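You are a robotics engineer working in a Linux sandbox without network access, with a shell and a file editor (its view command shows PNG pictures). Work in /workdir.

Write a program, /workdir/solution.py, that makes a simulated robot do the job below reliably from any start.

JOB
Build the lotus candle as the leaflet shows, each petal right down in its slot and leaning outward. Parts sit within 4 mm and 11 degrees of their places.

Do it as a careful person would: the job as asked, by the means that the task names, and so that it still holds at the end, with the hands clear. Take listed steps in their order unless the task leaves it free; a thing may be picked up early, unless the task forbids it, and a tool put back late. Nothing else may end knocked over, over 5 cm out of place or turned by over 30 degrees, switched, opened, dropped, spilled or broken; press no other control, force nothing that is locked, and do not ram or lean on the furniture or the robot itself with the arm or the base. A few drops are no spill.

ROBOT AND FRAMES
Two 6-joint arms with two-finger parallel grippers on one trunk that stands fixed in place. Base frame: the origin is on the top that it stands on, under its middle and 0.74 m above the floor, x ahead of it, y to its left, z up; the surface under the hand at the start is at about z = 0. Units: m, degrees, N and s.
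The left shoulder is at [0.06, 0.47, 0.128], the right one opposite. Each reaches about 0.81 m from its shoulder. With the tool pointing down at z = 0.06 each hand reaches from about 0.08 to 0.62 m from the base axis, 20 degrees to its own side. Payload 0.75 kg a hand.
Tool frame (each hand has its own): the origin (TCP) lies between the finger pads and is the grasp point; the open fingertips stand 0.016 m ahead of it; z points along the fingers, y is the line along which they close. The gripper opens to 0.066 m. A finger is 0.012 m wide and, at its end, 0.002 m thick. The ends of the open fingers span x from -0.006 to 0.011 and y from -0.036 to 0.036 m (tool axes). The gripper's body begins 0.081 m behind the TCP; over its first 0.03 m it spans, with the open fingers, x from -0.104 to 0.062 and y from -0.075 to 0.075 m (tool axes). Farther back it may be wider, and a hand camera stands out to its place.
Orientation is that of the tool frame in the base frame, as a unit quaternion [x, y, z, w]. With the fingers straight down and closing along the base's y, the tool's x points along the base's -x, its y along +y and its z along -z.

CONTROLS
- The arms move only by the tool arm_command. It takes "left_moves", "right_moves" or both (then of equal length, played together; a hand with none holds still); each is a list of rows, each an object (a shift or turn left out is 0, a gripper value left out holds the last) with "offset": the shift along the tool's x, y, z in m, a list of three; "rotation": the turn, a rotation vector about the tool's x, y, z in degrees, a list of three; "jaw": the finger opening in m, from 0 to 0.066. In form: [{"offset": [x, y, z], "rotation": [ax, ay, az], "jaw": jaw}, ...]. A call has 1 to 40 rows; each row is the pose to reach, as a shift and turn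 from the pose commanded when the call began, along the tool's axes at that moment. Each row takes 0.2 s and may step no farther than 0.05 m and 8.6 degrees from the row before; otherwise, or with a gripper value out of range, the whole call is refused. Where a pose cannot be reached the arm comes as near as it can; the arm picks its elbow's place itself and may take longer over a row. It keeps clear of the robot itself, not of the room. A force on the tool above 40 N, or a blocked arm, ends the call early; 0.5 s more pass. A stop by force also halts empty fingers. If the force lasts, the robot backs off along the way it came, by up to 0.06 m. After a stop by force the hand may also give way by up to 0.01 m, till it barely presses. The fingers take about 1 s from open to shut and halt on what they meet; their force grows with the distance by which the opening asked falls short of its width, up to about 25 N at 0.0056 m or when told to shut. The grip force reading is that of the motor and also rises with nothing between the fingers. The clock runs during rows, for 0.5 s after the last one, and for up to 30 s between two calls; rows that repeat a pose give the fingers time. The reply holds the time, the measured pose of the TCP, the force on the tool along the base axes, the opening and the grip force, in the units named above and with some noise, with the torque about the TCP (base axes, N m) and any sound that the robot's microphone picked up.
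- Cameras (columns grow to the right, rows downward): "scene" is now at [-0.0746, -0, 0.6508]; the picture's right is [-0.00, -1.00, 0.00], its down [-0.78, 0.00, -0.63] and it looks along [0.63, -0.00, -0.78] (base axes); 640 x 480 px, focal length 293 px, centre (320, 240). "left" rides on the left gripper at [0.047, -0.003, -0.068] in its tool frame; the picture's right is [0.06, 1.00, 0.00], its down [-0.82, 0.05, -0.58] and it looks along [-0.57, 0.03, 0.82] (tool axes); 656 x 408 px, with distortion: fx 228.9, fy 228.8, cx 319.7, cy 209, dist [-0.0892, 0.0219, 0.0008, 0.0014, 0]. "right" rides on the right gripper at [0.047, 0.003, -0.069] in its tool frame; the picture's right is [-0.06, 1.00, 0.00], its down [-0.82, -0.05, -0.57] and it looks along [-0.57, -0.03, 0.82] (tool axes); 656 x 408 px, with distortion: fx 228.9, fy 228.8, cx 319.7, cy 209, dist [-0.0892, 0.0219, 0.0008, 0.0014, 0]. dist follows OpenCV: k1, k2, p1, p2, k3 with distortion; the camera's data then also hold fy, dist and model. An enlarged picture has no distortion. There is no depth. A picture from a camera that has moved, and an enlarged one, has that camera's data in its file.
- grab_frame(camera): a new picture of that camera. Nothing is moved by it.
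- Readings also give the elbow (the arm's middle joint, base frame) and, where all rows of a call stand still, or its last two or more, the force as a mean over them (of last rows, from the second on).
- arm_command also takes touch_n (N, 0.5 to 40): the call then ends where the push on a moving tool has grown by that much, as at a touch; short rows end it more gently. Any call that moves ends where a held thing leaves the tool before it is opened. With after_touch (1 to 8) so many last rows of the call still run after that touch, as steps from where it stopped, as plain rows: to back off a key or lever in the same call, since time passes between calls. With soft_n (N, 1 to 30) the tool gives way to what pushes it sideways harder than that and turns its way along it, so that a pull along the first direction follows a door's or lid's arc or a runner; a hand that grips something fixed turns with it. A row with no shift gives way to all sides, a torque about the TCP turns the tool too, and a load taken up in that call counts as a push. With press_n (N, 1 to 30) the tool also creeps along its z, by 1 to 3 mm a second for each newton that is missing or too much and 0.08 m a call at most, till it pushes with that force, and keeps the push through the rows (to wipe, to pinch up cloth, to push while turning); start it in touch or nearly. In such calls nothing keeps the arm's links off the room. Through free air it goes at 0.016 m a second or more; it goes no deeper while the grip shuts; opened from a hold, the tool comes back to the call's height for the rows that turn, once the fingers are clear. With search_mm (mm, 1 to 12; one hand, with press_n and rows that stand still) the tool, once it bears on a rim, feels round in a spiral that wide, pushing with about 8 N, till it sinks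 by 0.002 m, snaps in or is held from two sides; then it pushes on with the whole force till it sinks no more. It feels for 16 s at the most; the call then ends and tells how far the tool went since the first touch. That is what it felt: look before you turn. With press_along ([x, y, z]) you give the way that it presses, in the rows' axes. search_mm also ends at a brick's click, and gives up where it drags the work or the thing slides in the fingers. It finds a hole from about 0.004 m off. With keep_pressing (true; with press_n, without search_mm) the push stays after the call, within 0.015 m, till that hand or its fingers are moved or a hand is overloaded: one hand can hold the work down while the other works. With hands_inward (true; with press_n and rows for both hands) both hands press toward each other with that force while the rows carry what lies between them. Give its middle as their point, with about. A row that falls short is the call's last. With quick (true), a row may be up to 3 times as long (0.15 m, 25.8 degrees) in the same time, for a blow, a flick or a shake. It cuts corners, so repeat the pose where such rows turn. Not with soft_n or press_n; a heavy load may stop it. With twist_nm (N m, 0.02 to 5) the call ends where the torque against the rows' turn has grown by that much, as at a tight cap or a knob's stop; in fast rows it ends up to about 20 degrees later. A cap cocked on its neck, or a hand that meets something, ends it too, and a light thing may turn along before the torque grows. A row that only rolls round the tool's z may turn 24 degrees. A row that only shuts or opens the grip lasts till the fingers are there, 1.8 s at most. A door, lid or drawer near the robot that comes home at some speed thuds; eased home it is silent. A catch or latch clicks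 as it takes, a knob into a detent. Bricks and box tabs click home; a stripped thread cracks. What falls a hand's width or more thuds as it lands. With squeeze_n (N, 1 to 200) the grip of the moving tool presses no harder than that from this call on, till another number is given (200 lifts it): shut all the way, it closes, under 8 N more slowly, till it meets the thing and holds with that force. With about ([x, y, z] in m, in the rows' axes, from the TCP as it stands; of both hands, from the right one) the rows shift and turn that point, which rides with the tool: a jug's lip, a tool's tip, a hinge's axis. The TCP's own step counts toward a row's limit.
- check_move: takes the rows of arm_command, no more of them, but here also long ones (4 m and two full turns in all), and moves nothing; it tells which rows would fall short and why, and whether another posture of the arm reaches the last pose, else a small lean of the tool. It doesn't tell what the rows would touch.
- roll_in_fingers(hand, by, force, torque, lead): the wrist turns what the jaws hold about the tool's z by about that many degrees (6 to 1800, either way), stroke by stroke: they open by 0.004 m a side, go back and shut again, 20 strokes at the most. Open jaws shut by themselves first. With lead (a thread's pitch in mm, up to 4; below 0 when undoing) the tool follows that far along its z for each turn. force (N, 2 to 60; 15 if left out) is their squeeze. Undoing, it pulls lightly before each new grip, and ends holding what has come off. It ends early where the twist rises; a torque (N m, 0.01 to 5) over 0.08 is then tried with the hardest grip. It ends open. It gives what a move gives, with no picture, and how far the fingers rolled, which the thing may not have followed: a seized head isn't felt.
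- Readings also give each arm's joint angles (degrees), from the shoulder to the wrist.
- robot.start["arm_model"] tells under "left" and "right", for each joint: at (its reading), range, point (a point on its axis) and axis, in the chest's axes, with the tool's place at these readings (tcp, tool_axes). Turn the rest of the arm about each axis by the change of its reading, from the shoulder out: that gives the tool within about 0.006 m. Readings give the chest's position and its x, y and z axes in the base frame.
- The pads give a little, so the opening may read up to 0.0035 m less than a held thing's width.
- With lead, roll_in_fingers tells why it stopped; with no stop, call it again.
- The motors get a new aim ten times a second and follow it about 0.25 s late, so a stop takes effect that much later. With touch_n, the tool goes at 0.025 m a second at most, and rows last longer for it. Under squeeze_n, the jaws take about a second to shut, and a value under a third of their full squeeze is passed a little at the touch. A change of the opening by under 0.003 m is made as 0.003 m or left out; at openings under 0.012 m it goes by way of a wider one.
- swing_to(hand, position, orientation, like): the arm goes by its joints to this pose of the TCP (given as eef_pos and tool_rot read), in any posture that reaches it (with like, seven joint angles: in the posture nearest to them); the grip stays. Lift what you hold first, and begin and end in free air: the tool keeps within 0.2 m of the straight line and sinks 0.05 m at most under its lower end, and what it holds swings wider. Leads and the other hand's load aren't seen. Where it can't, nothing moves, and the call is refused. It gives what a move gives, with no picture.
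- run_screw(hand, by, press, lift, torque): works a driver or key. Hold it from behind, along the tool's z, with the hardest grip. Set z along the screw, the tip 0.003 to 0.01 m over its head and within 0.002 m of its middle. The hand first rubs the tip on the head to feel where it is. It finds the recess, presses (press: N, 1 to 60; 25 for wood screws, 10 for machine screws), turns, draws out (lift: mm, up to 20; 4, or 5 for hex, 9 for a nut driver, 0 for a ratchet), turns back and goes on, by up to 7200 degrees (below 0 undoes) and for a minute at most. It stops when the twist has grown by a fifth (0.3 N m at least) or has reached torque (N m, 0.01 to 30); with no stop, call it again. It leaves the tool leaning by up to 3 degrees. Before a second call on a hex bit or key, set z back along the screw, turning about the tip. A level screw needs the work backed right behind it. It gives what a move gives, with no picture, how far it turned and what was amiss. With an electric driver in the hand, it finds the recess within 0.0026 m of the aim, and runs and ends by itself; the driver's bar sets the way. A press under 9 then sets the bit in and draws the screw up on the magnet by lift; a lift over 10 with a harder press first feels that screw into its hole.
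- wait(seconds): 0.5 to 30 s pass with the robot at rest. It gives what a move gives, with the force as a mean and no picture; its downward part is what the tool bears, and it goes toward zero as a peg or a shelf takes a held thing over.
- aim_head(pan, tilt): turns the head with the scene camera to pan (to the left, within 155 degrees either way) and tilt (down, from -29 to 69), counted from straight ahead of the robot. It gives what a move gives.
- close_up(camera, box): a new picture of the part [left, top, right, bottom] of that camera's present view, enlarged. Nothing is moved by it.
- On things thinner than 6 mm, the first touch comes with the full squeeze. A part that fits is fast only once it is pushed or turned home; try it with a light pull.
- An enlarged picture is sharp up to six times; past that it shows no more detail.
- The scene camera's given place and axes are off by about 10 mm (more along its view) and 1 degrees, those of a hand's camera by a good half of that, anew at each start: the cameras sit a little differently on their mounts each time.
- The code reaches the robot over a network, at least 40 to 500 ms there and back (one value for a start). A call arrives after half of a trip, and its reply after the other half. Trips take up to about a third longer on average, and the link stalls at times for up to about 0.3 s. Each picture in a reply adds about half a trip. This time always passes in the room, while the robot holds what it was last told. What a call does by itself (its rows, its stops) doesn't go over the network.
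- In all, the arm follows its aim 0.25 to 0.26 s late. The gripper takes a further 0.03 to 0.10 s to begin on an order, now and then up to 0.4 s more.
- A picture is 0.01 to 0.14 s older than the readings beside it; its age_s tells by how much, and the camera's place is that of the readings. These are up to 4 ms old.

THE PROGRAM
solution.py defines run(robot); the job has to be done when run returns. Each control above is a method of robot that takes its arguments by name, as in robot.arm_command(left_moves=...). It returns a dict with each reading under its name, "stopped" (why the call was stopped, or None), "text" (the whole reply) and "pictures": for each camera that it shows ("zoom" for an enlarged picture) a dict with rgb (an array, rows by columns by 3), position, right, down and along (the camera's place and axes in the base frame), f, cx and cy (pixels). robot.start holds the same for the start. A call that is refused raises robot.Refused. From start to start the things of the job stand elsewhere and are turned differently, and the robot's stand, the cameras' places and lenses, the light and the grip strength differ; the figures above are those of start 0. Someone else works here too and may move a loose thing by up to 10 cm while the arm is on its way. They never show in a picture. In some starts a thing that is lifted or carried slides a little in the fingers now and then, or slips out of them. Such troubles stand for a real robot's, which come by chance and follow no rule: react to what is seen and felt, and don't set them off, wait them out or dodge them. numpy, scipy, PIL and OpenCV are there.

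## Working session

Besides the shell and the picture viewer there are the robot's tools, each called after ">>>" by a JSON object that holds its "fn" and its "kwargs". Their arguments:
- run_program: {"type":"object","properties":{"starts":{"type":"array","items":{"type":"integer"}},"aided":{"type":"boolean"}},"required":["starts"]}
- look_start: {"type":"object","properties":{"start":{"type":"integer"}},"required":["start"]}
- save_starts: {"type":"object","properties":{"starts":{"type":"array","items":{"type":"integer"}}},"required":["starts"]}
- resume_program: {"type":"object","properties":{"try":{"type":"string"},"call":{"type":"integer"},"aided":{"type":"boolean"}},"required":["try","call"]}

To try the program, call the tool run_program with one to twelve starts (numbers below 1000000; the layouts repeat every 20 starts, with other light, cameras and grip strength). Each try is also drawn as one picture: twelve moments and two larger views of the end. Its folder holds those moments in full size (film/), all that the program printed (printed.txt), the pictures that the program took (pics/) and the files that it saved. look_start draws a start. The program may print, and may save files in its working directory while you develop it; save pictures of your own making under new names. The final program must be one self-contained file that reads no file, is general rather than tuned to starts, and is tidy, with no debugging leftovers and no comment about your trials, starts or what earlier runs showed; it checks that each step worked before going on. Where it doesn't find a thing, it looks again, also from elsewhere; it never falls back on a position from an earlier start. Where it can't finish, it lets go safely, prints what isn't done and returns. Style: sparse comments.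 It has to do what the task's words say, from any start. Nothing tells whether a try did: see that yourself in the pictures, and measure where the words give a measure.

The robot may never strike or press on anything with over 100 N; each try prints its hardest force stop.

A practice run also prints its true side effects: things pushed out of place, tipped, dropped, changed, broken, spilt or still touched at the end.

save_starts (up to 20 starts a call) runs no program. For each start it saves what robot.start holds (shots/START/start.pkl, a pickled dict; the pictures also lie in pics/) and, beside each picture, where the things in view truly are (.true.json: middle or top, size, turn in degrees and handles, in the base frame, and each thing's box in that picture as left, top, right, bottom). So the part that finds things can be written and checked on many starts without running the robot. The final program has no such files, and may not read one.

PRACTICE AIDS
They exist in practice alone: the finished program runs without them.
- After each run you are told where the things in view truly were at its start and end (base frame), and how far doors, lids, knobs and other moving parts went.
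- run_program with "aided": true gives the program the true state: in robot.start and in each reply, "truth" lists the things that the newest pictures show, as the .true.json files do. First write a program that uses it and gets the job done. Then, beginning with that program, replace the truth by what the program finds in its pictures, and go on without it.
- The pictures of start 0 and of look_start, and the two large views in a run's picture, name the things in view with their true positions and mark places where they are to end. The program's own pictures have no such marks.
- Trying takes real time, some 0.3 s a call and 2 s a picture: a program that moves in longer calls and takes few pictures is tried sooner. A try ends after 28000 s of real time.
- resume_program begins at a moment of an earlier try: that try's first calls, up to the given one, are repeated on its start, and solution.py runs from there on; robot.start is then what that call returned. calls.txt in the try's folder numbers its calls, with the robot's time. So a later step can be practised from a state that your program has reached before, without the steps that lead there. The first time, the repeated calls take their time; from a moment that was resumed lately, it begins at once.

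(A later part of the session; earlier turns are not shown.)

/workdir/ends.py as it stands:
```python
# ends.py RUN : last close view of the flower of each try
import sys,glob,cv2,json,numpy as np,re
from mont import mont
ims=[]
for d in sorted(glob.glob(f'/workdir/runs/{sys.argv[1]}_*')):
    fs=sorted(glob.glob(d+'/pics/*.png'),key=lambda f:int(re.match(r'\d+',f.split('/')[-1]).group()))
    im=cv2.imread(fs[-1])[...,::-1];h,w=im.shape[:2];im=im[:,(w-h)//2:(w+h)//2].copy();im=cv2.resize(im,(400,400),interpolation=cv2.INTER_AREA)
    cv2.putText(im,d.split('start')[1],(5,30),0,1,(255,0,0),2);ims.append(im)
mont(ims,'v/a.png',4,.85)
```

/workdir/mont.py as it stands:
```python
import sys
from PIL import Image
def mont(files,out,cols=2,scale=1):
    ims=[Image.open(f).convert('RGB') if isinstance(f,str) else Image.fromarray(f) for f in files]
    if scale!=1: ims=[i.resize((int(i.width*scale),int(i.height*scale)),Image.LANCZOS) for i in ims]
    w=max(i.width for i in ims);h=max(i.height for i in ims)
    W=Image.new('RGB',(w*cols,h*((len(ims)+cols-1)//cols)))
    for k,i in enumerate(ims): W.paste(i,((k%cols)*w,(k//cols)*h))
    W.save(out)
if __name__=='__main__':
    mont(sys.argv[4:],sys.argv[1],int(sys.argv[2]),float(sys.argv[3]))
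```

View /workdir/v/a.png

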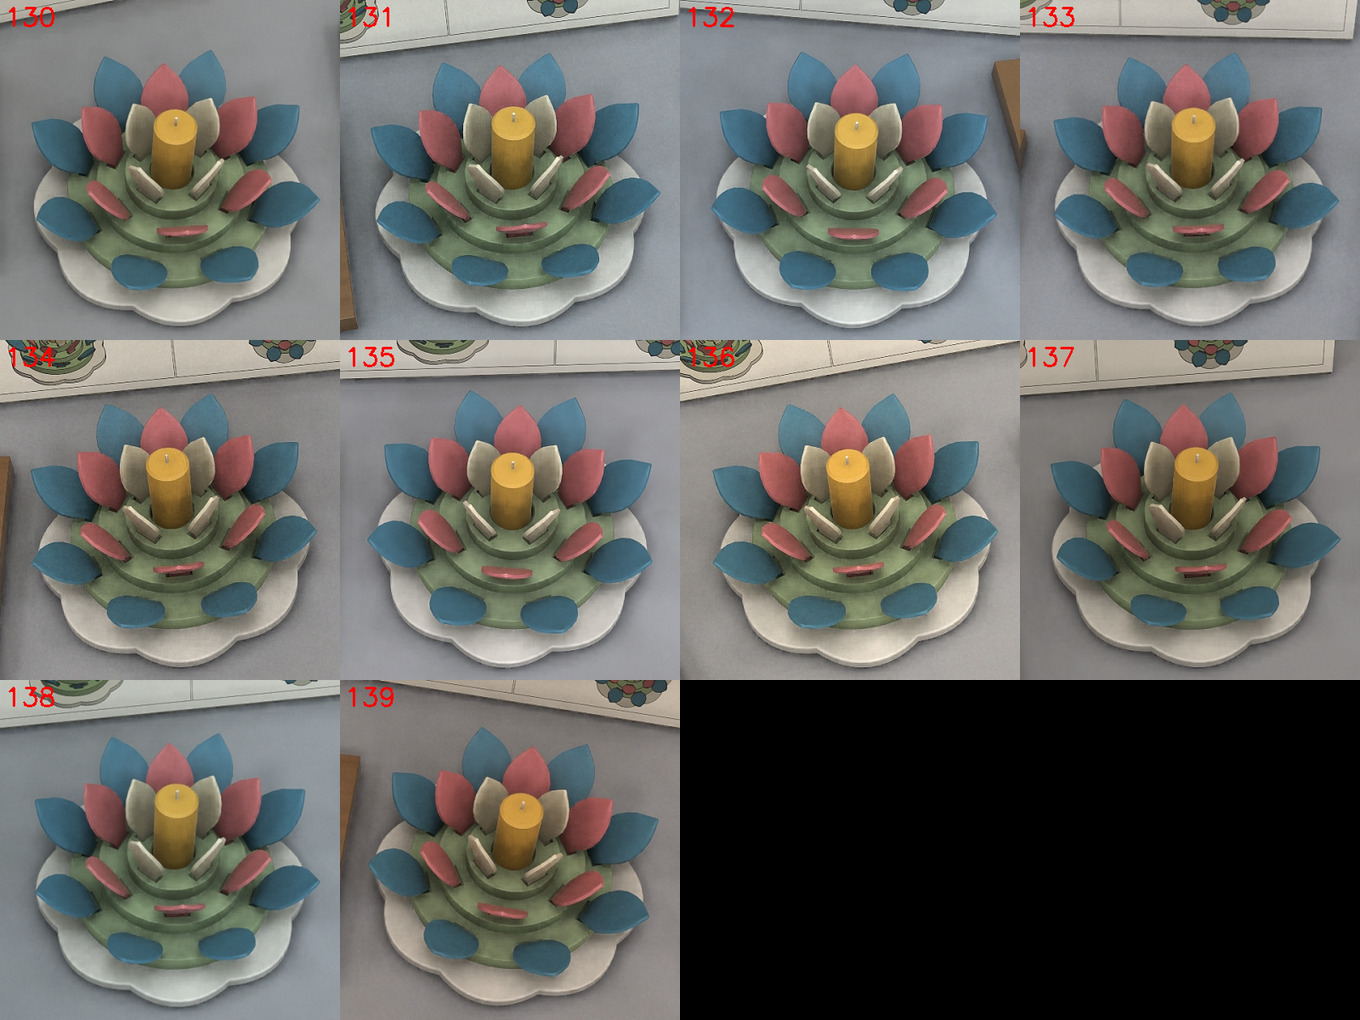

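View /workdir/runs/046_start136/film.png

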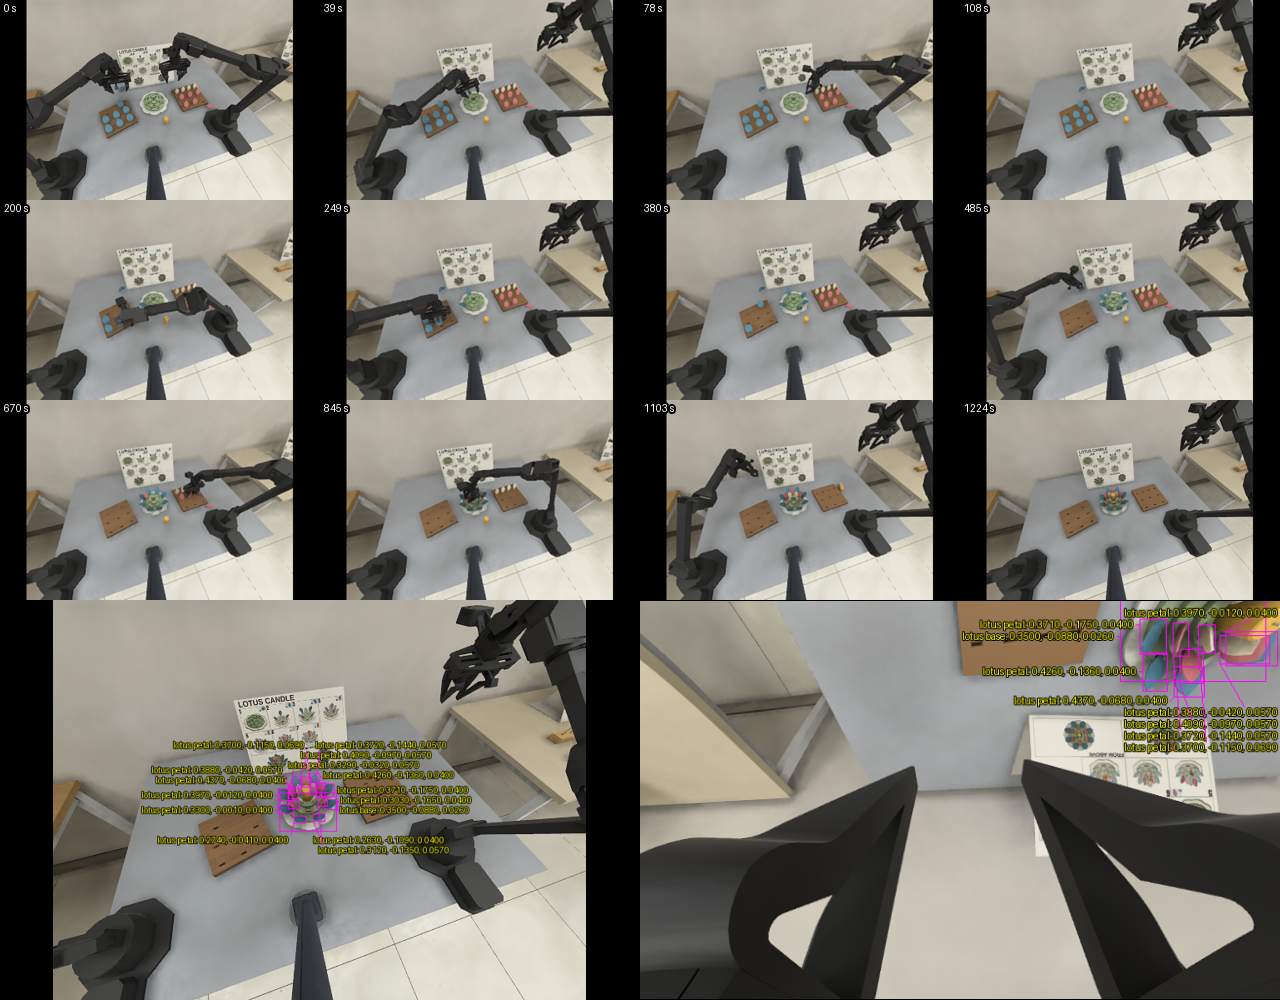

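>>> {"fn": "run_program", "kwargs": {"starts": [140,141,142,143,144,145,146,147,148,149]}}

```text
start 140: the program ran to its end; ended at 1181 s after 564 calls; force stops 0; side effects: none; picture: runs/047_start140/film.png
truly, at the start (base frame, m): lotus base middle [0.342, 0.015, 0.026], turned -94.0 degrees; lotus petal middle [0.224, 0.357, 0.035], turned -99.0 degrees; lotus petal middle [0.212, 0.288, 0.035], turned -99.0 degrees; lotus petal middle [0.201, 0.219, 0.035], turned -99.0 degrees; lotus petal middle [0.321, 0.399, 0.002], turned 84.0 degrees; lotus petal middle [0.281, 0.277, 0.035], turned -99.0 degrees; lotus petal middle [0.27, 0.208, 0.035], turned -99.0 degrees; lotus petal middle [0.497, 0.228, 0.002], turned 56.0 degrees; lotus petal middle [0.342, 0.214, 0.035], turned -99.0 degrees; lotus petal middle [0.188, -0.28, 0.039], turned -57.0 degrees; lotus petal middle [0.226, -0.339, 0.039], turned -57.0 degrees; lotus petal middle [0.264, -0.398, 0.039], turned -57.0 degrees; lotus petal middle [0.247, -0.242, 0.039], turned -57.0 degrees; lotus petal middle [0.285, -0.301, 0.039], turned -57.0 degrees; lotus petal middle [0.323, -0.36, 0.039], turned -57.0 degrees; lotus petal middle [0.295, -0.201, 0.038], turned -57.0 degrees
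truly, at the end (base frame, m): lotus base middle [0.342, 0.015, 0.026], turned -94.0 degrees; lotus petal middle [0.257, -0.013, 0.04], turned 108.0 degrees; lotus petal middle [0.383, 0.095, 0.04], turned -27.0 degrees; lotus petal middle [0.314, 0.1, 0.04], turned 18.0 degrees; lotus petal middle [0.422, -0.025, 0.04], turned -117.0 degrees; lotus petal middle [0.262, 0.056, 0.04], turned 63.0 degrees; lotus petal middle [0.302, -0.065, 0.04], turned 153.0 degrees; lotus petal middle [0.369, -0.07, 0.04], turned -162.0 degrees; lotus petal middle [0.427, 0.043, 0.04], turned -72.0 degrees; lotus petal middle [0.368, -0.039, 0.057], turned -154.0 degrees; lotus petal middle [0.376, 0.065, 0.057], turned -34.0 degrees; lotus petal middle [0.316, 0.07, 0.057], turned 26.0 degrees; lotus petal middle [0.282, 0.02, 0.057], turned 86.0 degrees; lotus petal middle [0.308, -0.034, 0.057], turned 146.0 degrees; lotus petal middle [0.402, 0.011, 0.057], turned -94.0 degrees; lotus petal middle [0.317, -0.006, 0.069], turned 131.0 degrees
The blue petal is seated (1 of 19).
The blue petal is seated (2 of 19).
The blue petal is seated (3 of 19).
The blue petal is seated (4 of 19).
The blue petal is seated (5 of 19).
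The blue petal is seated (6 of 19).
The blue petal is seated (7 of 19).
The blue petal is seated (8 of 19).
The pink petal is seated (9 of 19).
The pink petal is seated (10 of 19).
The pink petal is seated (11 of 19).
The pink petal is seated (12 of 19).
The pink petal is seated (13 of 19).
The pink petal is seated (14 of 19).
The white petal is seated (15 of 19).
The white petal is seated (16 of 19).
The white petal is seated (17 of 19).
The white petal is seated (18 of 19).
The candle is seated (19 of 19).
The lotus candle is built.

start 141: the program ran to its end; ended at 971 s after 562 calls; force stops 0; side effects: none; picture: runs/047_start141/film.png
truly, at the start (base frame, m): lotus base middle [0.286, 0.048, 0.026], turned -81.0 degrees; lotus petal middle [0.233, 0.366, 0.035], turned -90.0 degrees; lotus petal middle [0.233, 0.296, 0.035], turned -90.0 degrees; lotus petal middle [0.232, 0.226, 0.035], turned -90.0 degrees; lotus petal middle [0.288, 0.437, 0.002], turned 177.0 degrees; lotus petal middle [0.303, 0.296, 0.035], turned -90.0 degrees; lotus petal middle [0.302, 0.226, 0.035], turned -90.0 degrees; lotus petal middle [0.463, 0.396, 0.002], turned -161.0 degrees; lotus petal middle [0.372, 0.243, 0.035], turned -90.0 degrees; lotus petal middle [0.138, -0.207, 0.039], turned -71.0 degrees; lotus petal middle [0.16, -0.274, 0.039], turned -71.0 degrees; lotus petal middle [0.183, -0.34, 0.039], turned -71.0 degrees; lotus petal middle [0.204, -0.185, 0.039], turned -71.0 degrees; lotus petal middle [0.227, -0.251, 0.039], turned -71.0 degrees; lotus petal middle [0.249, -0.317, 0.039], turned -71.0 degrees; lotus petal middle [0.261, -0.156, 0.038], turned -71.0 degrees
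truly, at the end (base frame, m): lotus base middle [0.286, 0.048, 0.026], turned -81.0 degrees; lotus petal middle [0.307, 0.136, 0.04], turned -13.0 degrees; lotus petal middle [0.21, 0.002, 0.04], turned 122.0 degrees; lotus petal middle [0.333, -0.028, 0.04], turned -148.0 degrees; lotus petal middle [0.265, -0.039, 0.04], turned 167.0 degrees; lotus petal middle [0.239, 0.125, 0.04], turned 32.0 degrees; lotus petal middle [0.199, 0.07, 0.04], turned 77.0 degrees; lotus petal middle [0.373, 0.027, 0.04], turned -103.0 degrees; lotus petal middle [0.363, 0.095, 0.04], turned -58.0 degrees; lotus petal middle [0.227, 0.039, 0.057], turned 99.0 degrees; lotus petal middle [0.345, 0.058, 0.057], turned -81.0 degrees; lotus petal middle [0.324, 0.002, 0.057], turned -141.0 degrees; lotus petal middle [0.248, 0.095, 0.057], turned 39.0 degrees; lotus petal middle [0.307, 0.105, 0.057], turned -21.0 degrees; lotus petal middle [0.264, -0.007, 0.057], turned 159.0 degrees; lotus petal middle [0.313, 0.029, 0.069], turned -126.0 degrees
Trouble: no blue petal where one was seen
The blue petal is seated (1 of 19).
The blue petal is seated (2 of 19).
The blue petal is seated (3 of 19).
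The blue petal is seated (4 of 19).
The blue petal is seated (5 of 19).
The blue petal is seated (6 of 19).
The blue petal is seated (7 of 19).
The blue petal is seated (8 of 19).
The pink petal is seated (9 of 19).
The pink petal is seated (10 of 19).
The pink petal is seated (11 of 19).
The pink petal is seated (12 of 19).
The pink petal is seated (13 of 19).
The pink petal is seated (14 of 19).
The white petal is seated (15 of 19).
The white petal is seated (16 of 19).
The white petal is seated (17 of 19).
The white petal is seated (18 of 19).
The candle is seated (19 of 19).
The lotus candle is built.

start 142: the program ran to its end; ended at 1184 s after 644 calls; force stops 0; side effects: none; picture: runs/047_start142/film.png
truly, at the start (base frame, m): lotus base middle [0.311, -0.083, 0.026], turned -95.0 degrees; lotus petal middle [0.253, 0.236, 0.035], turned -89.0 degrees; lotus petal middle [0.254, 0.166, 0.035], turned -89.0 degrees; lotus petal middle [0.255, 0.096, 0.035], turned -89.0 degrees; lotus petal middle [0.349, 0.36, 0.002], turned -65.0 degrees; lotus petal middle [0.324, 0.167, 0.035], turned -89.0 degrees; lotus petal middle [0.325, 0.097, 0.035], turned -89.0 degrees; lotus petal middle [0.443, 0.228, 0.002], turned -3.0 degrees; lotus petal middle [0.394, 0.116, 0.035], turned -89.0 degrees; lotus petal middle [0.286, -0.265, 0.039], turned -86.0 degrees; lotus petal middle [0.29, -0.335, 0.039], turned -86.0 degrees; lotus petal middle [0.157, -0.344, 0.002], turned -111.0 degrees; lotus petal middle [0.356, -0.26, 0.039], turned -86.0 degrees; lotus petal middle [0.36, -0.33, 0.039], turned -86.0 degrees; lotus petal middle [0.364, -0.4, 0.039], turned -86.0 degrees; lotus petal middle [0.418, -0.248, 0.038], turned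 -86.0 degrees
truly, at the end (base frame, m): lotus base middle [0.312, -0.084, 0.026], turned -94.0 degrees; lotus petal middle [0.352, -0.004, 0.04], turned -27.0 degrees; lotus petal middle [0.271, -0.163, 0.04], turned 153.0 degrees; lotus petal middle [0.397, -0.056, 0.04], turned -72.0 degrees; lotus petal middle [0.339, -0.169, 0.04], turned -162.0 degrees; lotus petal middle [0.232, -0.043, 0.04], turned 63.0 degrees; lotus petal middle [0.226, -0.111, 0.04], turned 108.0 degrees; lotus petal middle [0.391, -0.124, 0.04], turned -117.0 degrees; lotus petal middle [0.284, 0.002, 0.04], turned 18.0 degrees; lotus petal middle [0.346, -0.034, 0.057], turned -34.0 degrees; lotus petal middle [0.252, -0.079, 0.057], turned 86.0 degrees; lotus petal middle [0.278, -0.133, 0.057], turned 146.0 degrees; lotus petal middle [0.337, -0.138, 0.057], turned -154.0 degrees; lotus petal middle [0.285, -0.03, 0.057], turned 26.0 degrees; lotus petal middle [0.371, -0.088, 0.057], turned -94.0 degrees; lotus petal middle [0.333, -0.108, 0.069], turned -139.0 degrees
The blue petal is seated (1 of 19).
The blue petal is seated (2 of 19).
The blue petal is seated (3 of 19).
The blue petal is seated (4 of 19).
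The blue petal is seated (5 of 19).
Trouble: the blue petal does not go into its slot
The blue petal is seated (6 of 19).
The blue petal is seated (7 of 19).
The blue petal is seated (8 of 19).
The pink petal is seated (9 of 19).
The pink petal is seated (10 of 19).
The pink petal is seated (11 of 19).
The pink petal is seated (12 of 19).
The pink petal is seated (13 of 19).
The pink petal is seated (14 of 19).
The white petal is seated (15 of 19).
The white petal is seated (16 of 19).
The white petal is seated (17 of 19).
The white petal is seated (18 of 19).
The candle is seated (19 of 19).
The lotus candle is built.

start 143: the program ran to its end; ended at 1091 s after 610 calls; force stops 0; side effects: none; picture: runs/047_start143/film.png
truly, at the start (base frame, m): lotus base middle [0.287, -0.074, 0.026], turned -88.0 degrees; lotus petal middle [0.231, 0.26, 0.035], turned -86.0 degrees; lotus petal middle [0.236, 0.191, 0.035], turned -86.0 degrees; lotus petal middle [0.241, 0.121, 0.035], turned -86.0 degrees; lotus petal middle [0.132, 0.338, 0.002], turned -32.0 degrees; lotus petal middle [0.306, 0.196, 0.035], turned -86.0 degrees; lotus petal middle [0.311, 0.126, 0.035], turned -86.0 degrees; lotus petal middle [0.277, 0.429, 0.002], turned 41.0 degrees; lotus petal middle [0.38, 0.148, 0.035], turned -86.0 degrees; lotus petal middle [0.215, -0.245, 0.021], turned -91.0 degrees; lotus petal middle [0.239, -0.319, 0.039], turned -90.0 degrees; lotus petal middle [0.239, -0.389, 0.039], turned -90.0 degrees; lotus petal middle [0.31, -0.249, 0.039], turned -90.0 degrees; lotus petal middle [0.309, -0.319, 0.039], turned -90.0 degrees; lotus petal middle [0.309, -0.389, 0.039], turned -90.0 degrees; lotus petal middle [0.373, -0.241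, 0.038], turned -90.0 degrees
truly, at the end (base frame, m): lotus base middle [0.287, -0.074, 0.026], turned -88.0 degrees; lotus petal middle [0.206, -0.112, 0.04], turned 115.0 degrees; lotus petal middle [0.368, -0.036, 0.04], turned -65.0 degrees; lotus petal middle [0.317, 0.01, 0.04], turned -20.0 degrees; lotus petal middle [0.371, -0.105, 0.04], turned -110.0 degrees; lotus petal middle [0.324, -0.155, 0.04], turned -155.0 degrees; lotus petal middle [0.202, -0.043, 0.04], turned 70.0 degrees; lotus petal middle [0.255, -0.158, 0.04], turned 160.0 degrees; lotus petal middle [0.249, 0.007, 0.04], turned 25.0 degrees; lotus petal middle [0.254, -0.023, 0.057], turned 32.0 degrees; lotus petal middle [0.315, -0.021, 0.057], turned -28.0 degrees; lotus petal middle [0.227, -0.077, 0.057], turned 92.0 degrees; lotus petal middle [0.319, -0.125, 0.057], turned -148.0 degrees; lotus petal middle [0.347, -0.071, 0.057], turned -88.0 degrees; lotus petal middle [0.259, -0.127, 0.057], turned 152.0 degrees; lotus petal middle [0.311, -0.096, 0.069], turned -133.0 degrees
The blue petal is seated (1 of 19).
The blue petal is seated (2 of 19).
The blue petal is seated (3 of 19).
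The blue petal is seated (4 of 19).
The blue petal is seated (5 of 19).
The blue petal is seated (6 of 19).
The blue petal is seated (7 of 19).
The blue petal is seated (8 of 19).
The pink petal is seated (9 of 19).
The pink petal is seated (10 of 19).
The pink petal is seated (11 of 19).
The pink petal is seated (12 of 19).
The pink petal is seated (13 of 19).
The pink petal is seated (14 of 19).
The white petal is seated (15 of 19).
The white petal is seated (16 of 19).
The white petal is seated (17 of 19).
The white petal is seated (18 of 19).
The candle is seated (19 of 19).
The lotus candle is built.

start 144: the program ran to its end; ended at 1117 s after 501 calls; force stops 0; side effects: none; picture: runs/047_start144/film.png
truly, at the start (base frame, m): lotus base middle [0.333, 0.007, 0.026], turned -95.0 degrees; lotus petal middle [0.27, 0.327, 0.035], turned -92.0 degrees; lotus petal middle [0.267, 0.257, 0.035], turned -92.0 degrees; lotus petal middle [0.264, 0.187, 0.035], turned -92.0 degrees; lotus petal middle [0.382, 0.392, 0.002], turned -165.0 degrees; lotus petal middle [0.337, 0.254, 0.035], turned -92.0 degrees; lotus petal middle [0.334, 0.184, 0.035], turned -92.0 degrees; lotus petal middle [0.552, 0.226, 0.004], turned 179.0 degrees; lotus petal middle [0.405, 0.199, 0.035], turned -92.0 degrees; lotus petal middle [0.151, -0.239, 0.039], turned -71.0 degrees; lotus petal middle [0.174, -0.305, 0.039], turned -71.0 degrees; lotus petal middle [0.196, -0.372, 0.039], turned -71.0 degrees; lotus petal middle [0.218, -0.216, 0.039], turned -71.0 degrees; lotus petal middle [0.24, -0.283, 0.039], turned -71.0 degrees; lotus petal middle [0.262, -0.349, 0.039], turned -71.0 degrees; lotus petal middle [0.275, -0.188, 0.038],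 turned -71.0 degrees
truly, at the end (base frame, m): lotus base middle [0.333, 0.007, 0.026], turned -95.0 degrees; lotus petal middle [0.254, 0.049, 0.04], turned 62.0 degrees; lotus petal middle [0.306, 0.093, 0.04], turned 17.0 degrees; lotus petal middle [0.419, 0.034, 0.04], turned -73.0 degrees; lotus petal middle [0.36, -0.078, 0.04], turned -163.0 degrees; lotus petal middle [0.248, -0.019, 0.04], turned 107.0 degrees; lotus petal middle [0.292, -0.072, 0.04], turned 152.0 degrees; lotus petal middle [0.413, -0.034, 0.04], turned -118.0 degrees; lotus petal middle [0.375, 0.087, 0.04], turned -28.0 degrees; lotus petal middle [0.368, 0.056, 0.057], turned -35.0 degrees; lotus petal middle [0.358, -0.047, 0.057], turned -155.0 degrees; lotus petal middle [0.273, 0.013, 0.057], turned 85.0 degrees; lotus petal middle [0.393, 0.003, 0.057], turned -95.0 degrees; lotus petal middle [0.309, 0.062, 0.057], turned 25.0 degrees; lotus petal middle [0.298, -0.041, 0.057], turned 145.0 degrees; lotus petal middle [0.308, -0.014, 0.069], turned 130.0 degrees
The blue petal is seated (1 of 19).
The blue petal is seated (2 of 19).
The blue petal is seated (3 of 19).
The blue petal is seated (4 of 19).
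The blue petal is seated (5 of 19).
The blue petal is seated (6 of 19).
The blue petal is seated (7 of 19).
The blue petal is seated (8 of 19).
The pink petal is seated (9 of 19).
The pink petal is seated (10 of 19).
The pink petal is seated (11 of 19).
The pink petal is seated (12 of 19).
The pink petal is seated (13 of 19).
The pink petal is seated (14 of 19).
The white petal is seated (15 of 19).
The white petal is seated (16 of 19).
The white petal is seated (17 of 19).
The white petal is seated (18 of 19).
The candle is seated (19 of 19).
The lotus candle is built.

start 145: the program ran to its end; ended at 1218 s after 564 calls; force stops 0; side effects: none; picture: runs/047_start145/film.png
truly, at the start (base frame, m): lotus base middle [0.345, -0.021, 0.026], turned -95.0 degrees; lotus petal middle [0.288, 0.326, 0.035], turned -90.0 degrees; lotus petal middle [0.224, 0.263, 0.002], turned -19.0 degrees; lotus petal middle [0.287, 0.186, 0.035], turned -90.0 degrees; lotus petal middle [0.358, 0.326, 0.035], turned -90.0 degrees; lotus petal middle [0.357, 0.256, 0.035], turned -90.0 degrees; lotus petal middle [0.357, 0.186, 0.035], turned -90.0 degrees; lotus petal middle [0.369, 0.447, 0.002], turned -62.0 degrees; lotus petal middle [0.427, 0.203, 0.035], turned -90.0 degrees; lotus petal middle [0.247, -0.214, 0.039], turned -92.0 degrees; lotus petal middle [0.245, -0.284, 0.039], turned -92.0 degrees; lotus petal middle [0.243, -0.354, 0.039], turned -92.0 degrees; lotus petal middle [0.317, -0.216, 0.039], turned -92.0 degrees; lotus petal middle [0.315, -0.286, 0.039], turned -92.0 degrees; lotus petal middle [0.313, -0.356, 0.039], turned -92.0 degrees; lotus petal middle [0.381, -0.21, 0.038], turned -92.0 degrees
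truly, at the end (base frame, m): lotus base middle [0.345, -0.021, 0.026], turned -95.0 degrees; lotus petal middle [0.373, -0.106, 0.04], turned -162.0 degrees; lotus petal middle [0.424, -0.062, 0.04], turned -117.0 degrees; lotus petal middle [0.304, -0.1, 0.04], turned 153.0 degrees; lotus petal middle [0.265, 0.02, 0.04], turned 63.0 degrees; lotus petal middle [0.386, 0.059, 0.04], turned -27.0 degrees; lotus petal middle [0.26, -0.049, 0.04], turned 108.0 degrees; lotus petal middle [0.43, 0.007, 0.04], turned -72.0 degrees; lotus petal middle [0.318, 0.065, 0.04], turned 18.0 degrees; lotus petal middle [0.285, -0.016, 0.057], turned 85.0 degrees; lotus petal middle [0.379, 0.029, 0.057], turned -35.0 degrees; lotus petal middle [0.37, -0.075, 0.057], turned -155.0 degrees; lotus petal middle [0.319, 0.034, 0.057], turned 25.0 degrees; lotus petal middle [0.405, -0.025, 0.057], turned -95.0 degrees; lotus petal middle [0.311, -0.07, 0.057], turned 145.0 degrees; lotus petal middle [0.37, 0.001, 0.069], turned -50.0 degrees
The blue petal is seated (1 of 19).
The blue petal is seated (2 of 19).
The blue petal is seated (3 of 19).
The blue petal is seated (4 of 19).
The blue petal is seated (5 of 19).
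The blue petal is seated (6 of 19).
The blue petal is seated (7 of 19).
The blue petal is seated (8 of 19).
The pink petal is seated (9 of 19).
The pink petal is seated (10 of 19).
The pink petal is seated (11 of 19).
The pink petal is seated (12 of 19).
The pink petal is seated (13 of 19).
The pink petal is seated (14 of 19).
The white petal is seated (15 of 19).
The white petal is seated (16 of 19).
The white petal is seated (17 of 19).
The white petal is seated (18 of 19).
Trouble: the candle does not go into its slot
The candle is seated (19 of 19).
The lotus candle is built.

start 146: the program ran to its end; ended at 869 s after 499 calls; force stops 0; side effects: none; picture: runs/047_start146/film.png
truly, at the start (base frame, m): lotus base middle [0.347, 0.004, 0.026], turned -92.0 degrees; lotus petal middle [0.232, 0.36, 0.035], turned -109.0 degrees; lotus petal middle [0.209, 0.294, 0.035], turned -109.0 degrees; lotus petal middle [0.187, 0.228, 0.035], turned -109.0 degrees; lotus petal middle [0.298, 0.338, 0.035], turned -109.0 degrees; lotus petal middle [0.276, 0.272, 0.035], turned -109.0 degrees; lotus petal middle [0.253, 0.205, 0.035], turned -109.0 degrees; lotus petal middle [0.466, 0.361, 0.002], turned 115.0 degrees; lotus petal middle [0.325, 0.199, 0.035], turned -109.0 degrees; lotus petal middle [0.272, -0.198, 0.039], turned -100.0 degrees; lotus petal middle [0.233, -0.262, 0.021], turned -92.0 degrees; lotus petal middle [0.248, -0.336, 0.039], turned -100.0 degrees; lotus petal middle [0.341, -0.211, 0.039], turned -100.0 degrees; lotus petal middle [0.329, -0.279, 0.039], turned -100.0 degrees; lotus petal middle [0.317, -0.348, 0.039], turned -100.0 degrees; lotus petal middle [0.405, -0.213, 0.038], turned -100.0 degrees
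truly, at the end (base frame, m): lotus base middle [0.347, 0.004, 0.026], turned -92.0 degrees; lotus petal middle [0.263, -0.029, 0.04], turned 111.0 degrees; lotus petal middle [0.43, 0.036, 0.04], turned -69.0 degrees; lotus petal middle [0.309, -0.078, 0.04], turned 156.0 degrees; lotus petal middle [0.378, -0.08, 0.04], turned -159.0 degrees; lotus petal middle [0.265, 0.04, 0.04], turned 66.0 degrees; lotus petal middle [0.383, 0.085, 0.04], turned -24.0 degrees; lotus petal middle [0.428, -0.033, 0.04], turned -114.0 degrees; lotus petal middle [0.315, 0.087, 0.04], turned 21.0 degrees; lotus petal middle [0.375, -0.049, 0.057], turned -152.0 degrees; lotus petal middle [0.407, 0.001, 0.057], turned -92.0 degrees; lotus petal middle [0.287, 0.005, 0.057], turned 88.0 degrees; lotus petal middle [0.378, 0.054, 0.057], turned -32.0 degrees; lotus petal middle [0.315, -0.048, 0.057], turned 148.0 degrees; lotus petal middle [0.319, 0.057, 0.057], turned 28.0 degrees; lotus petal middle [0.324, 0.027, 0.069], turned 43.0 degrees
The blue petal is seated (1 of 19).
The blue petal is seated (2 of 19).
The blue petal is seated (3 of 19).
The blue petal is seated (4 of 19).
The blue petal is seated (5 of 19).
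The blue petal is seated (6 of 19).
The blue petal is seated (7 of 19).
The blue petal is seated (8 of 19).
The pink petal is seated (9 of 19).
The pink petal is seated (10 of 19).
The pink petal is seated (11 of 19).
The pink petal is seated (12 of 19).
The pink petal is seated (13 of 19).
The pink petal is seated (14 of 19).
The white petal is seated (15 of 19).
The white petal is seated (16 of 19).
The white petal is seated (17 of 19).
The white petal is seated (18 of 19).
The candle is seated (19 of 19).
The lotus candle is built.

start 147: the program ran to its end; ended at 1018 s after 511 calls; force stops 0; side effects: none; picture: runs/047_start147/film.png
truly, at the start (base frame, m): lotus base middle [0.297, -0.04, 0.026], turned -90.0 degrees; lotus petal middle [0.111, 0.271, 0.035], turned -75.0 degrees; lotus petal middle [0.129, 0.204, 0.035], turned -75.0 degrees; lotus petal middle [0.148, 0.136, 0.035], turned -75.0 degrees; lotus petal middle [0.178, 0.29, 0.035], turned -75.0 degrees; lotus petal middle [0.197, 0.222, 0.035], turned -75.0 degrees; lotus petal middle [0.215, 0.155, 0.035], turned -75.0 degrees; lotus petal middle [0.535, 0.241, 0.002], turned -72.0 degrees; lotus petal middle [0.278, 0.19, 0.035], turned -75.0 degrees; lotus petal middle [0.164, -0.236, 0.002], turned -152.0 degrees; lotus petal middle [0.232, -0.337, 0.039], turned -83.0 degrees; lotus petal middle [0.241, -0.406, 0.039], turned -83.0 degrees; lotus petal middle [0.293, -0.259, 0.039], turned -83.0 degrees; lotus petal middle [0.302, -0.328, 0.039], turned -83.0 degrees; lotus petal middle [0.31, -0.398, 0.039], turned -83.0 degrees; lotus petal middle [0.355, -0.242, 0.038], turned -83.0 degrees
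truly, at the end (base frame, m): lotus base middle [0.297, -0.04, 0.026], turned -90.0 degrees; lotus petal middle [0.214, -0.075, 0.04], turned 113.0 degrees; lotus petal middle [0.331, -0.123, 0.04], turned -157.0 degrees; lotus petal middle [0.379, -0.006, 0.04], turned -67.0 degrees; lotus petal middle [0.214, -0.006, 0.04], turned 68.0 degrees; lotus petal middle [0.262, 0.042, 0.04], turned 23.0 degrees; lotus petal middle [0.379, -0.075, 0.04], turned -112.0 degrees; lotus petal middle [0.263, -0.123, 0.04], turned 158.0 degrees; lotus petal middle [0.33, 0.043, 0.04], turned -22.0 degrees; lotus petal middle [0.267, -0.093, 0.057], turned 150.0 degrees; lotus petal middle [0.327, 0.012, 0.057], turned -30.0 degrees; lotus petal middle [0.266, 0.011, 0.057], turned 30.0 degrees; lotus petal middle [0.327, -0.092, 0.057], turned -150.0 degrees; lotus petal middle [0.237, -0.041, 0.057], turned 90.0 degrees; lotus petal middle [0.357, -0.04, 0.057], turned -90.0 degrees; lotus petal middle [0.32, -0.017, 0.069], turned -45.0 degrees
The blue petal is seated (1 of 19).
The blue petal is seated (2 of 19).
The blue petal is seated (3 of 19).
The blue petal is seated (4 of 19).
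The blue petal is seated (5 of 19).
The blue petal is seated (6 of 19).
The blue petal is seated (7 of 19).
The blue petal is seated (8 of 19).
The pink petal is seated (9 of 19).
The pink petal is seated (10 of 19).
The pink petal is seated (11 of 19).
The pink petal is seated (12 of 19).
The pink petal is seated (13 of 19).
The pink petal is seated (14 of 19).
The white petal is seated (15 of 19).
The white petal is seated (16 of 19).
The white petal is seated (17 of 19).
The white petal is seated (18 of 19).
The candle is seated (19 of 19).
The lotus candle is built.

start 148: the program ran to its end; ended at 1132 s after 472 calls; force stops 0; side effects: none; picture: runs/047_start148/film.png
truly, at the start (base frame, m): lotus base middle [0.287, 0.015, 0.026], turned -89.0 degrees; lotus petal middle [0.241, 0.356, 0.035], turned -83.0 degrees; lotus petal middle [0.249, 0.286, 0.035], turned -83.0 degrees; lotus petal middle [0.257, 0.217, 0.035], turned -83.0 degrees; lotus petal middle [0.305, 0.399, 0.019], turned -132.0 degrees; lotus petal middle [0.319, 0.294, 0.035], turned -83.0 degrees; lotus petal middle [0.327, 0.225, 0.035], turned -83.0 degrees; lotus petal middle [0.476, 0.278, 0.002], turned -174.0 degrees; lotus petal middle [0.394, 0.25, 0.035], turned -83.0 degrees; lotus petal middle [0.232, -0.194, 0.039], turned -106.0 degrees; lotus petal middle [0.214, -0.261, 0.039], turned -106.0 degrees; lotus petal middle [0.195, -0.329, 0.039], turned -106.0 degrees; lotus petal middle [0.3, -0.213, 0.039], turned -106.0 degrees; lotus petal middle [0.281, -0.28, 0.039], turned -106.0 degrees; lotus petal middle [0.262, -0.348, 0.039], turned -106.0 degrees; lotus petal middle [0.363, -0.221, 0.038], turned -106.0 degrees
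truly, at the end (base frame, m): lotus base middle [0.287, 0.015, 0.026], turned -89.0 degrees; lotus petal middle [0.369, 0.051, 0.04], turned -66.0 degrees; lotus petal middle [0.205, -0.021, 0.04], turned 114.0 degrees; lotus petal middle [0.251, 0.097, 0.04], turned 24.0 degrees; lotus petal middle [0.255, -0.068, 0.04], turned 159.0 degrees; lotus petal middle [0.323, -0.067, 0.04], turned -156.0 degrees; lotus petal middle [0.32, 0.098, 0.04], turned -21.0 degrees; lotus petal middle [0.371, -0.017, 0.04], turned -111.0 degrees; lotus petal middle [0.204, 0.048, 0.04], turned 69.0 degrees; lotus petal middle [0.227, 0.014, 0.057], turned 91.0 degrees; lotus petal middle [0.316, 0.068, 0.057], turned -29.0 degrees; lotus petal middle [0.347, 0.017, 0.057], turned -89.0 degrees; lotus petal middle [0.318, -0.036, 0.057], turned -149.0 degrees; lotus petal middle [0.256, 0.066, 0.057], turned 31.0 degrees; lotus petal middle [0.258, -0.037, 0.057], turned 151.0 degrees; lotus petal middle [0.31, 0.039, 0.069], turned -44.0 degrees
The blue petal is seated (1 of 19).
The blue petal is seated (2 of 19).
The blue petal is seated (3 of 19).
The blue petal is seated (4 of 19).
The blue petal is seated (5 of 19).
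The blue petal is seated (6 of 19).
The blue petal is seated (7 of 19).
The blue petal is seated (8 of 19).
The pink petal is seated (9 of 19).
The pink petal is seated (10 of 19).
The pink petal is seated (11 of 19).
The pink petal is seated (12 of 19).
The pink petal is seated (13 of 19).
The pink petal is seated (14 of 19).
The white petal is seated (15 of 19).
The white petal is seated (16 of 19).
The white petal is seated (17 of 19).
The white petal is seated (18 of 19).
The candle is seated (19 of 19).
The lotus candle is built.

start 149: the program ran to its end; ended at 1091 s after 525 calls; force stops 0; side effects: none; picture: runs/047_start149/film.png
truly, at the start (base frame, m): lotus base middle [0.335, -0.095, 0.026], turned -84.0 degrees; lotus petal middle [0.276, 0.23, 0.035], turned -90.0 degrees; lotus petal middle [0.276, 0.16, 0.035], turned -90.0 degrees; lotus petal middle [0.276, 0.09, 0.035], turned -90.0 degrees; lotus petal middle [0.255, 0.348, 0.002], turned 42.0 degrees; lotus petal middle [0.346, 0.16, 0.035], turned -90.0 degrees; lotus petal middle [0.346, 0.09, 0.035], turned -90.0 degrees; lotus petal middle [0.47, 0.311, 0.002], turned -172.0 degrees; lotus petal middle [0.416, 0.107, 0.035], turned -90.0 degrees; lotus petal middle [0.237, -0.308, 0.039], turned -92.0 degrees; lotus petal middle [0.235, -0.378, 0.039], turned -92.0 degrees; lotus petal middle [0.233, -0.448, 0.039], turned -92.0 degrees; lotus petal middle [0.307, -0.31, 0.039], turned -92.0 degrees; lotus petal middle [0.305, -0.38, 0.039], turned -92.0 degrees; lotus petal middle [0.303, -0.45, 0.039], turned -92.0 degrees; lotus petal middle [0.37, -0.303, 0.038], turned -92.0 degrees
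truly, at the end (base frame, m): lotus base middle [0.335, -0.095, 0.026], turned -84.0 degrees; lotus petal middle [0.293, -0.017, 0.04], turned 28.0 degrees; lotus petal middle [0.25, -0.07, 0.04], turned 73.0 degrees; lotus petal middle [0.414, -0.053, 0.04], turned -62.0 degrees; lotus petal middle [0.31, -0.181, 0.04], turned 163.0 degrees; lotus petal middle [0.421, -0.121, 0.04], turned -107.0 degrees; lotus petal middle [0.257, -0.138, 0.04], turned 118.0 degrees; lotus petal middle [0.378, -0.174, 0.04], turned -152.0 degrees; lotus petal middle [0.361, -0.01, 0.04], turned -17.0 degrees; lotus petal middle [0.36, -0.041, 0.057], turned -24.0 degrees; lotus petal middle [0.276, -0.102, 0.057], turned 96.0 degrees; lotus petal middle [0.395, -0.089, 0.057], turned -84.0 degrees; lotus petal middle [0.371, -0.144, 0.057], turned -144.0 degrees; lotus petal middle [0.3, -0.047, 0.057], turned 36.0 degrees; lotus petal middle [0.311, -0.15, 0.057], turned 156.0 degrees; lotus petal middle [0.361, -0.116, 0.069], turned -129.0 degrees
The blue petal is seated (1 of 19).
The blue petal is seated (2 of 19).
The blue petal is seated (3 of 19).
The blue petal is seated (4 of 19).
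The blue petal is seated (5 of 19).
The blue petal is seated (6 of 19).
The blue petal is seated (7 of 19).
The blue petal is seated (8 of 19).
The pink petal is seated (9 of 19).
The pink petal is seated (10 of 19).
The pink petal is seated (11 of 19).
The pink petal is seated (12 of 19).
The pink petal is seated (13 of 19).
The pink petal is seated (14 of 19).
The white petal is seated (15 of 19).
The white petal is seated (16 of 19).
The white petal is seated (17 of 19).
The white petal is seated (18 of 19).
The candle is seated (19 of 19).
The lotus candle is built.
```

```bash
cd /workdir && cmp solution.py solution_046.py && echo same && python ends.py 047 && python meas.py 047
```

```text
same
140 0.62 wh 1.2mm 2° (1.00) | wh 0.8mm 1° (1.00) | wh 0.7mm 0° (0.98) | wh 0.4mm 1° (1.00) | wa 2.8mm 2° (0.96)
141 0.57 wh 0.8mm 2° (1.00) | wh 0.9mm 1° (1.00) | wh 0.5mm 1° (0.97) | wh 1.0mm 0° (0.98) | wa 2.2mm 1° (0.96)
142 0.61 wh 0.3mm 1° (1.00) | wh 1.3mm 2° (0.96) | wh 0.6mm 1° (0.92) | wh 0.4mm 0° (0.93) | wa 2.3mm 1° (0.96)
143 0.53 wh 1.2mm 2° (0.98) | wh 0.7mm 1° (0.96) | wh 0.7mm 1° (1.00) | wh 1.1mm 1° (0.67) | wa 2.9mm 1° (1.00)
144 0.58 wh 0.9mm 2° (1.00) | wh 1.6mm 2° (1.00) | wh 0.1mm 0° (1.00) | wh 0.2mm 0° (1.00) | wa 2.9mm 1° (0.98)
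145 0.59 wh 0.8mm 2° (1.00) | wh 1.0mm 1° (0.96) | wh 1.2mm 1° (0.96) | wh 0.7mm 1° (1.00) | wa 2.3mm 1° (0.92)
146 0.57 wh 0.5mm 1° (0.98) | wh 0.8mm 1° (0.98) | wh 0.9mm 1° (0.94) | wh 1.8mm 1° (1.00) | wa 2.6mm 2° (0.88)
147 0.57 wh 0.5mm 1° (1.00) | wh 0.8mm 1° (1.00) | wh 1.1mm 2° (0.92) | wh 1.1mm 1° (0.96) | wa 2.9mm 1° (0.92)
148 0.60 wh 1.0mm 2° (1.00) | wh 0.9mm 2° (1.00) | wh 0.2mm 0° (0.98) | wh 0.9mm 0° (0.98) | wa 2.0mm 0° (0.98)
149 0.56 wh 0.3mm 1° (1.00) | wh 1.3mm 1° (0.98) | wh 0.3mm 0° (0.93) | wh 0.8mm 1° (0.81) | wa 2.9mm 1° (0.98)
```

View /workdir/v/a.png

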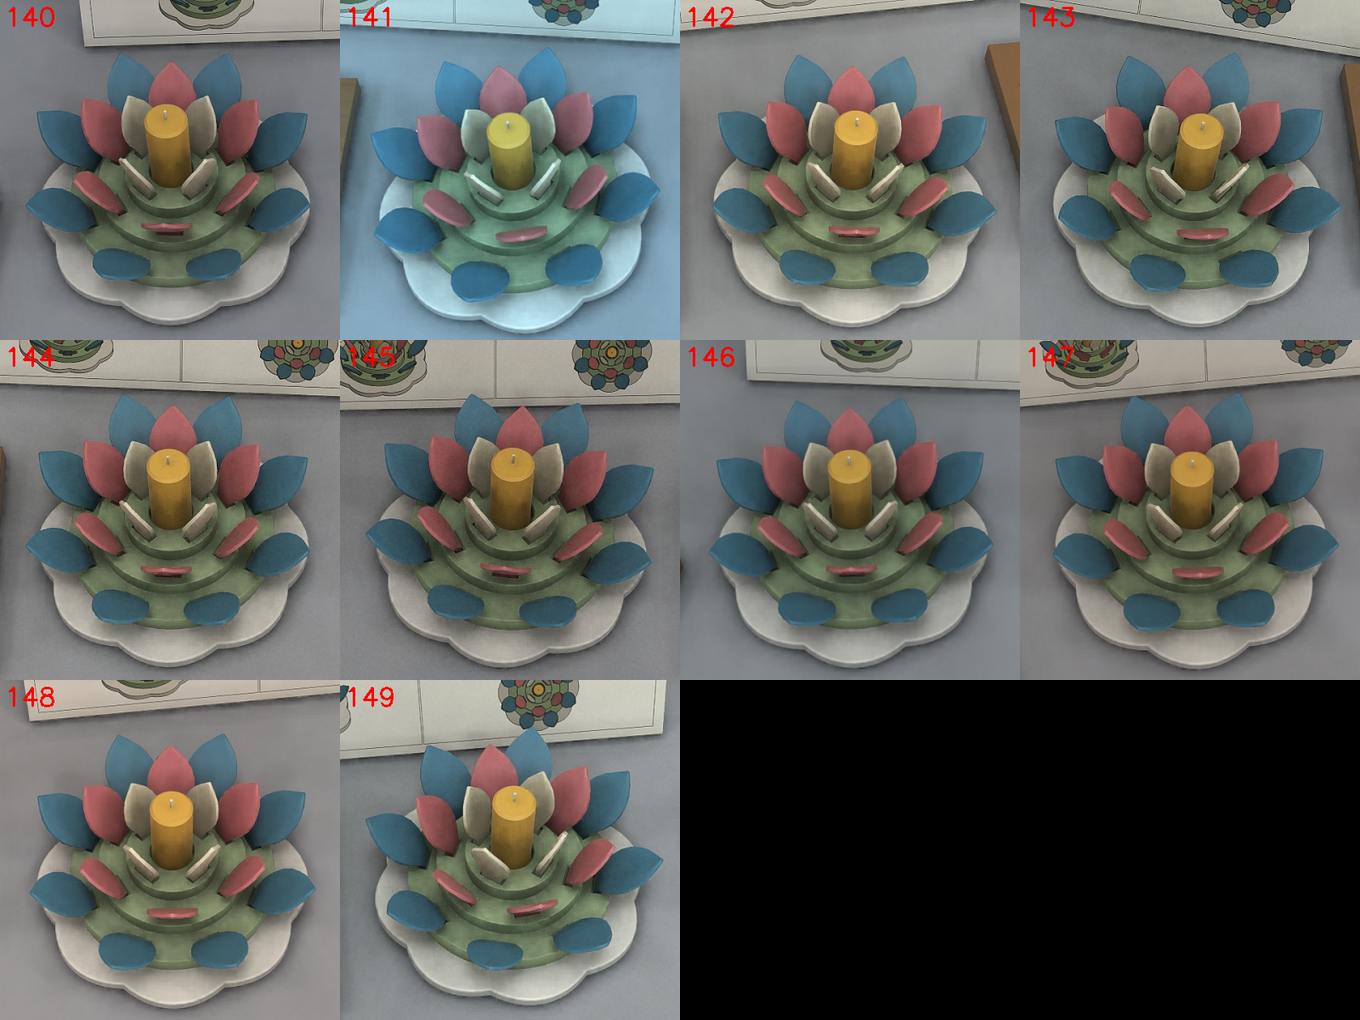

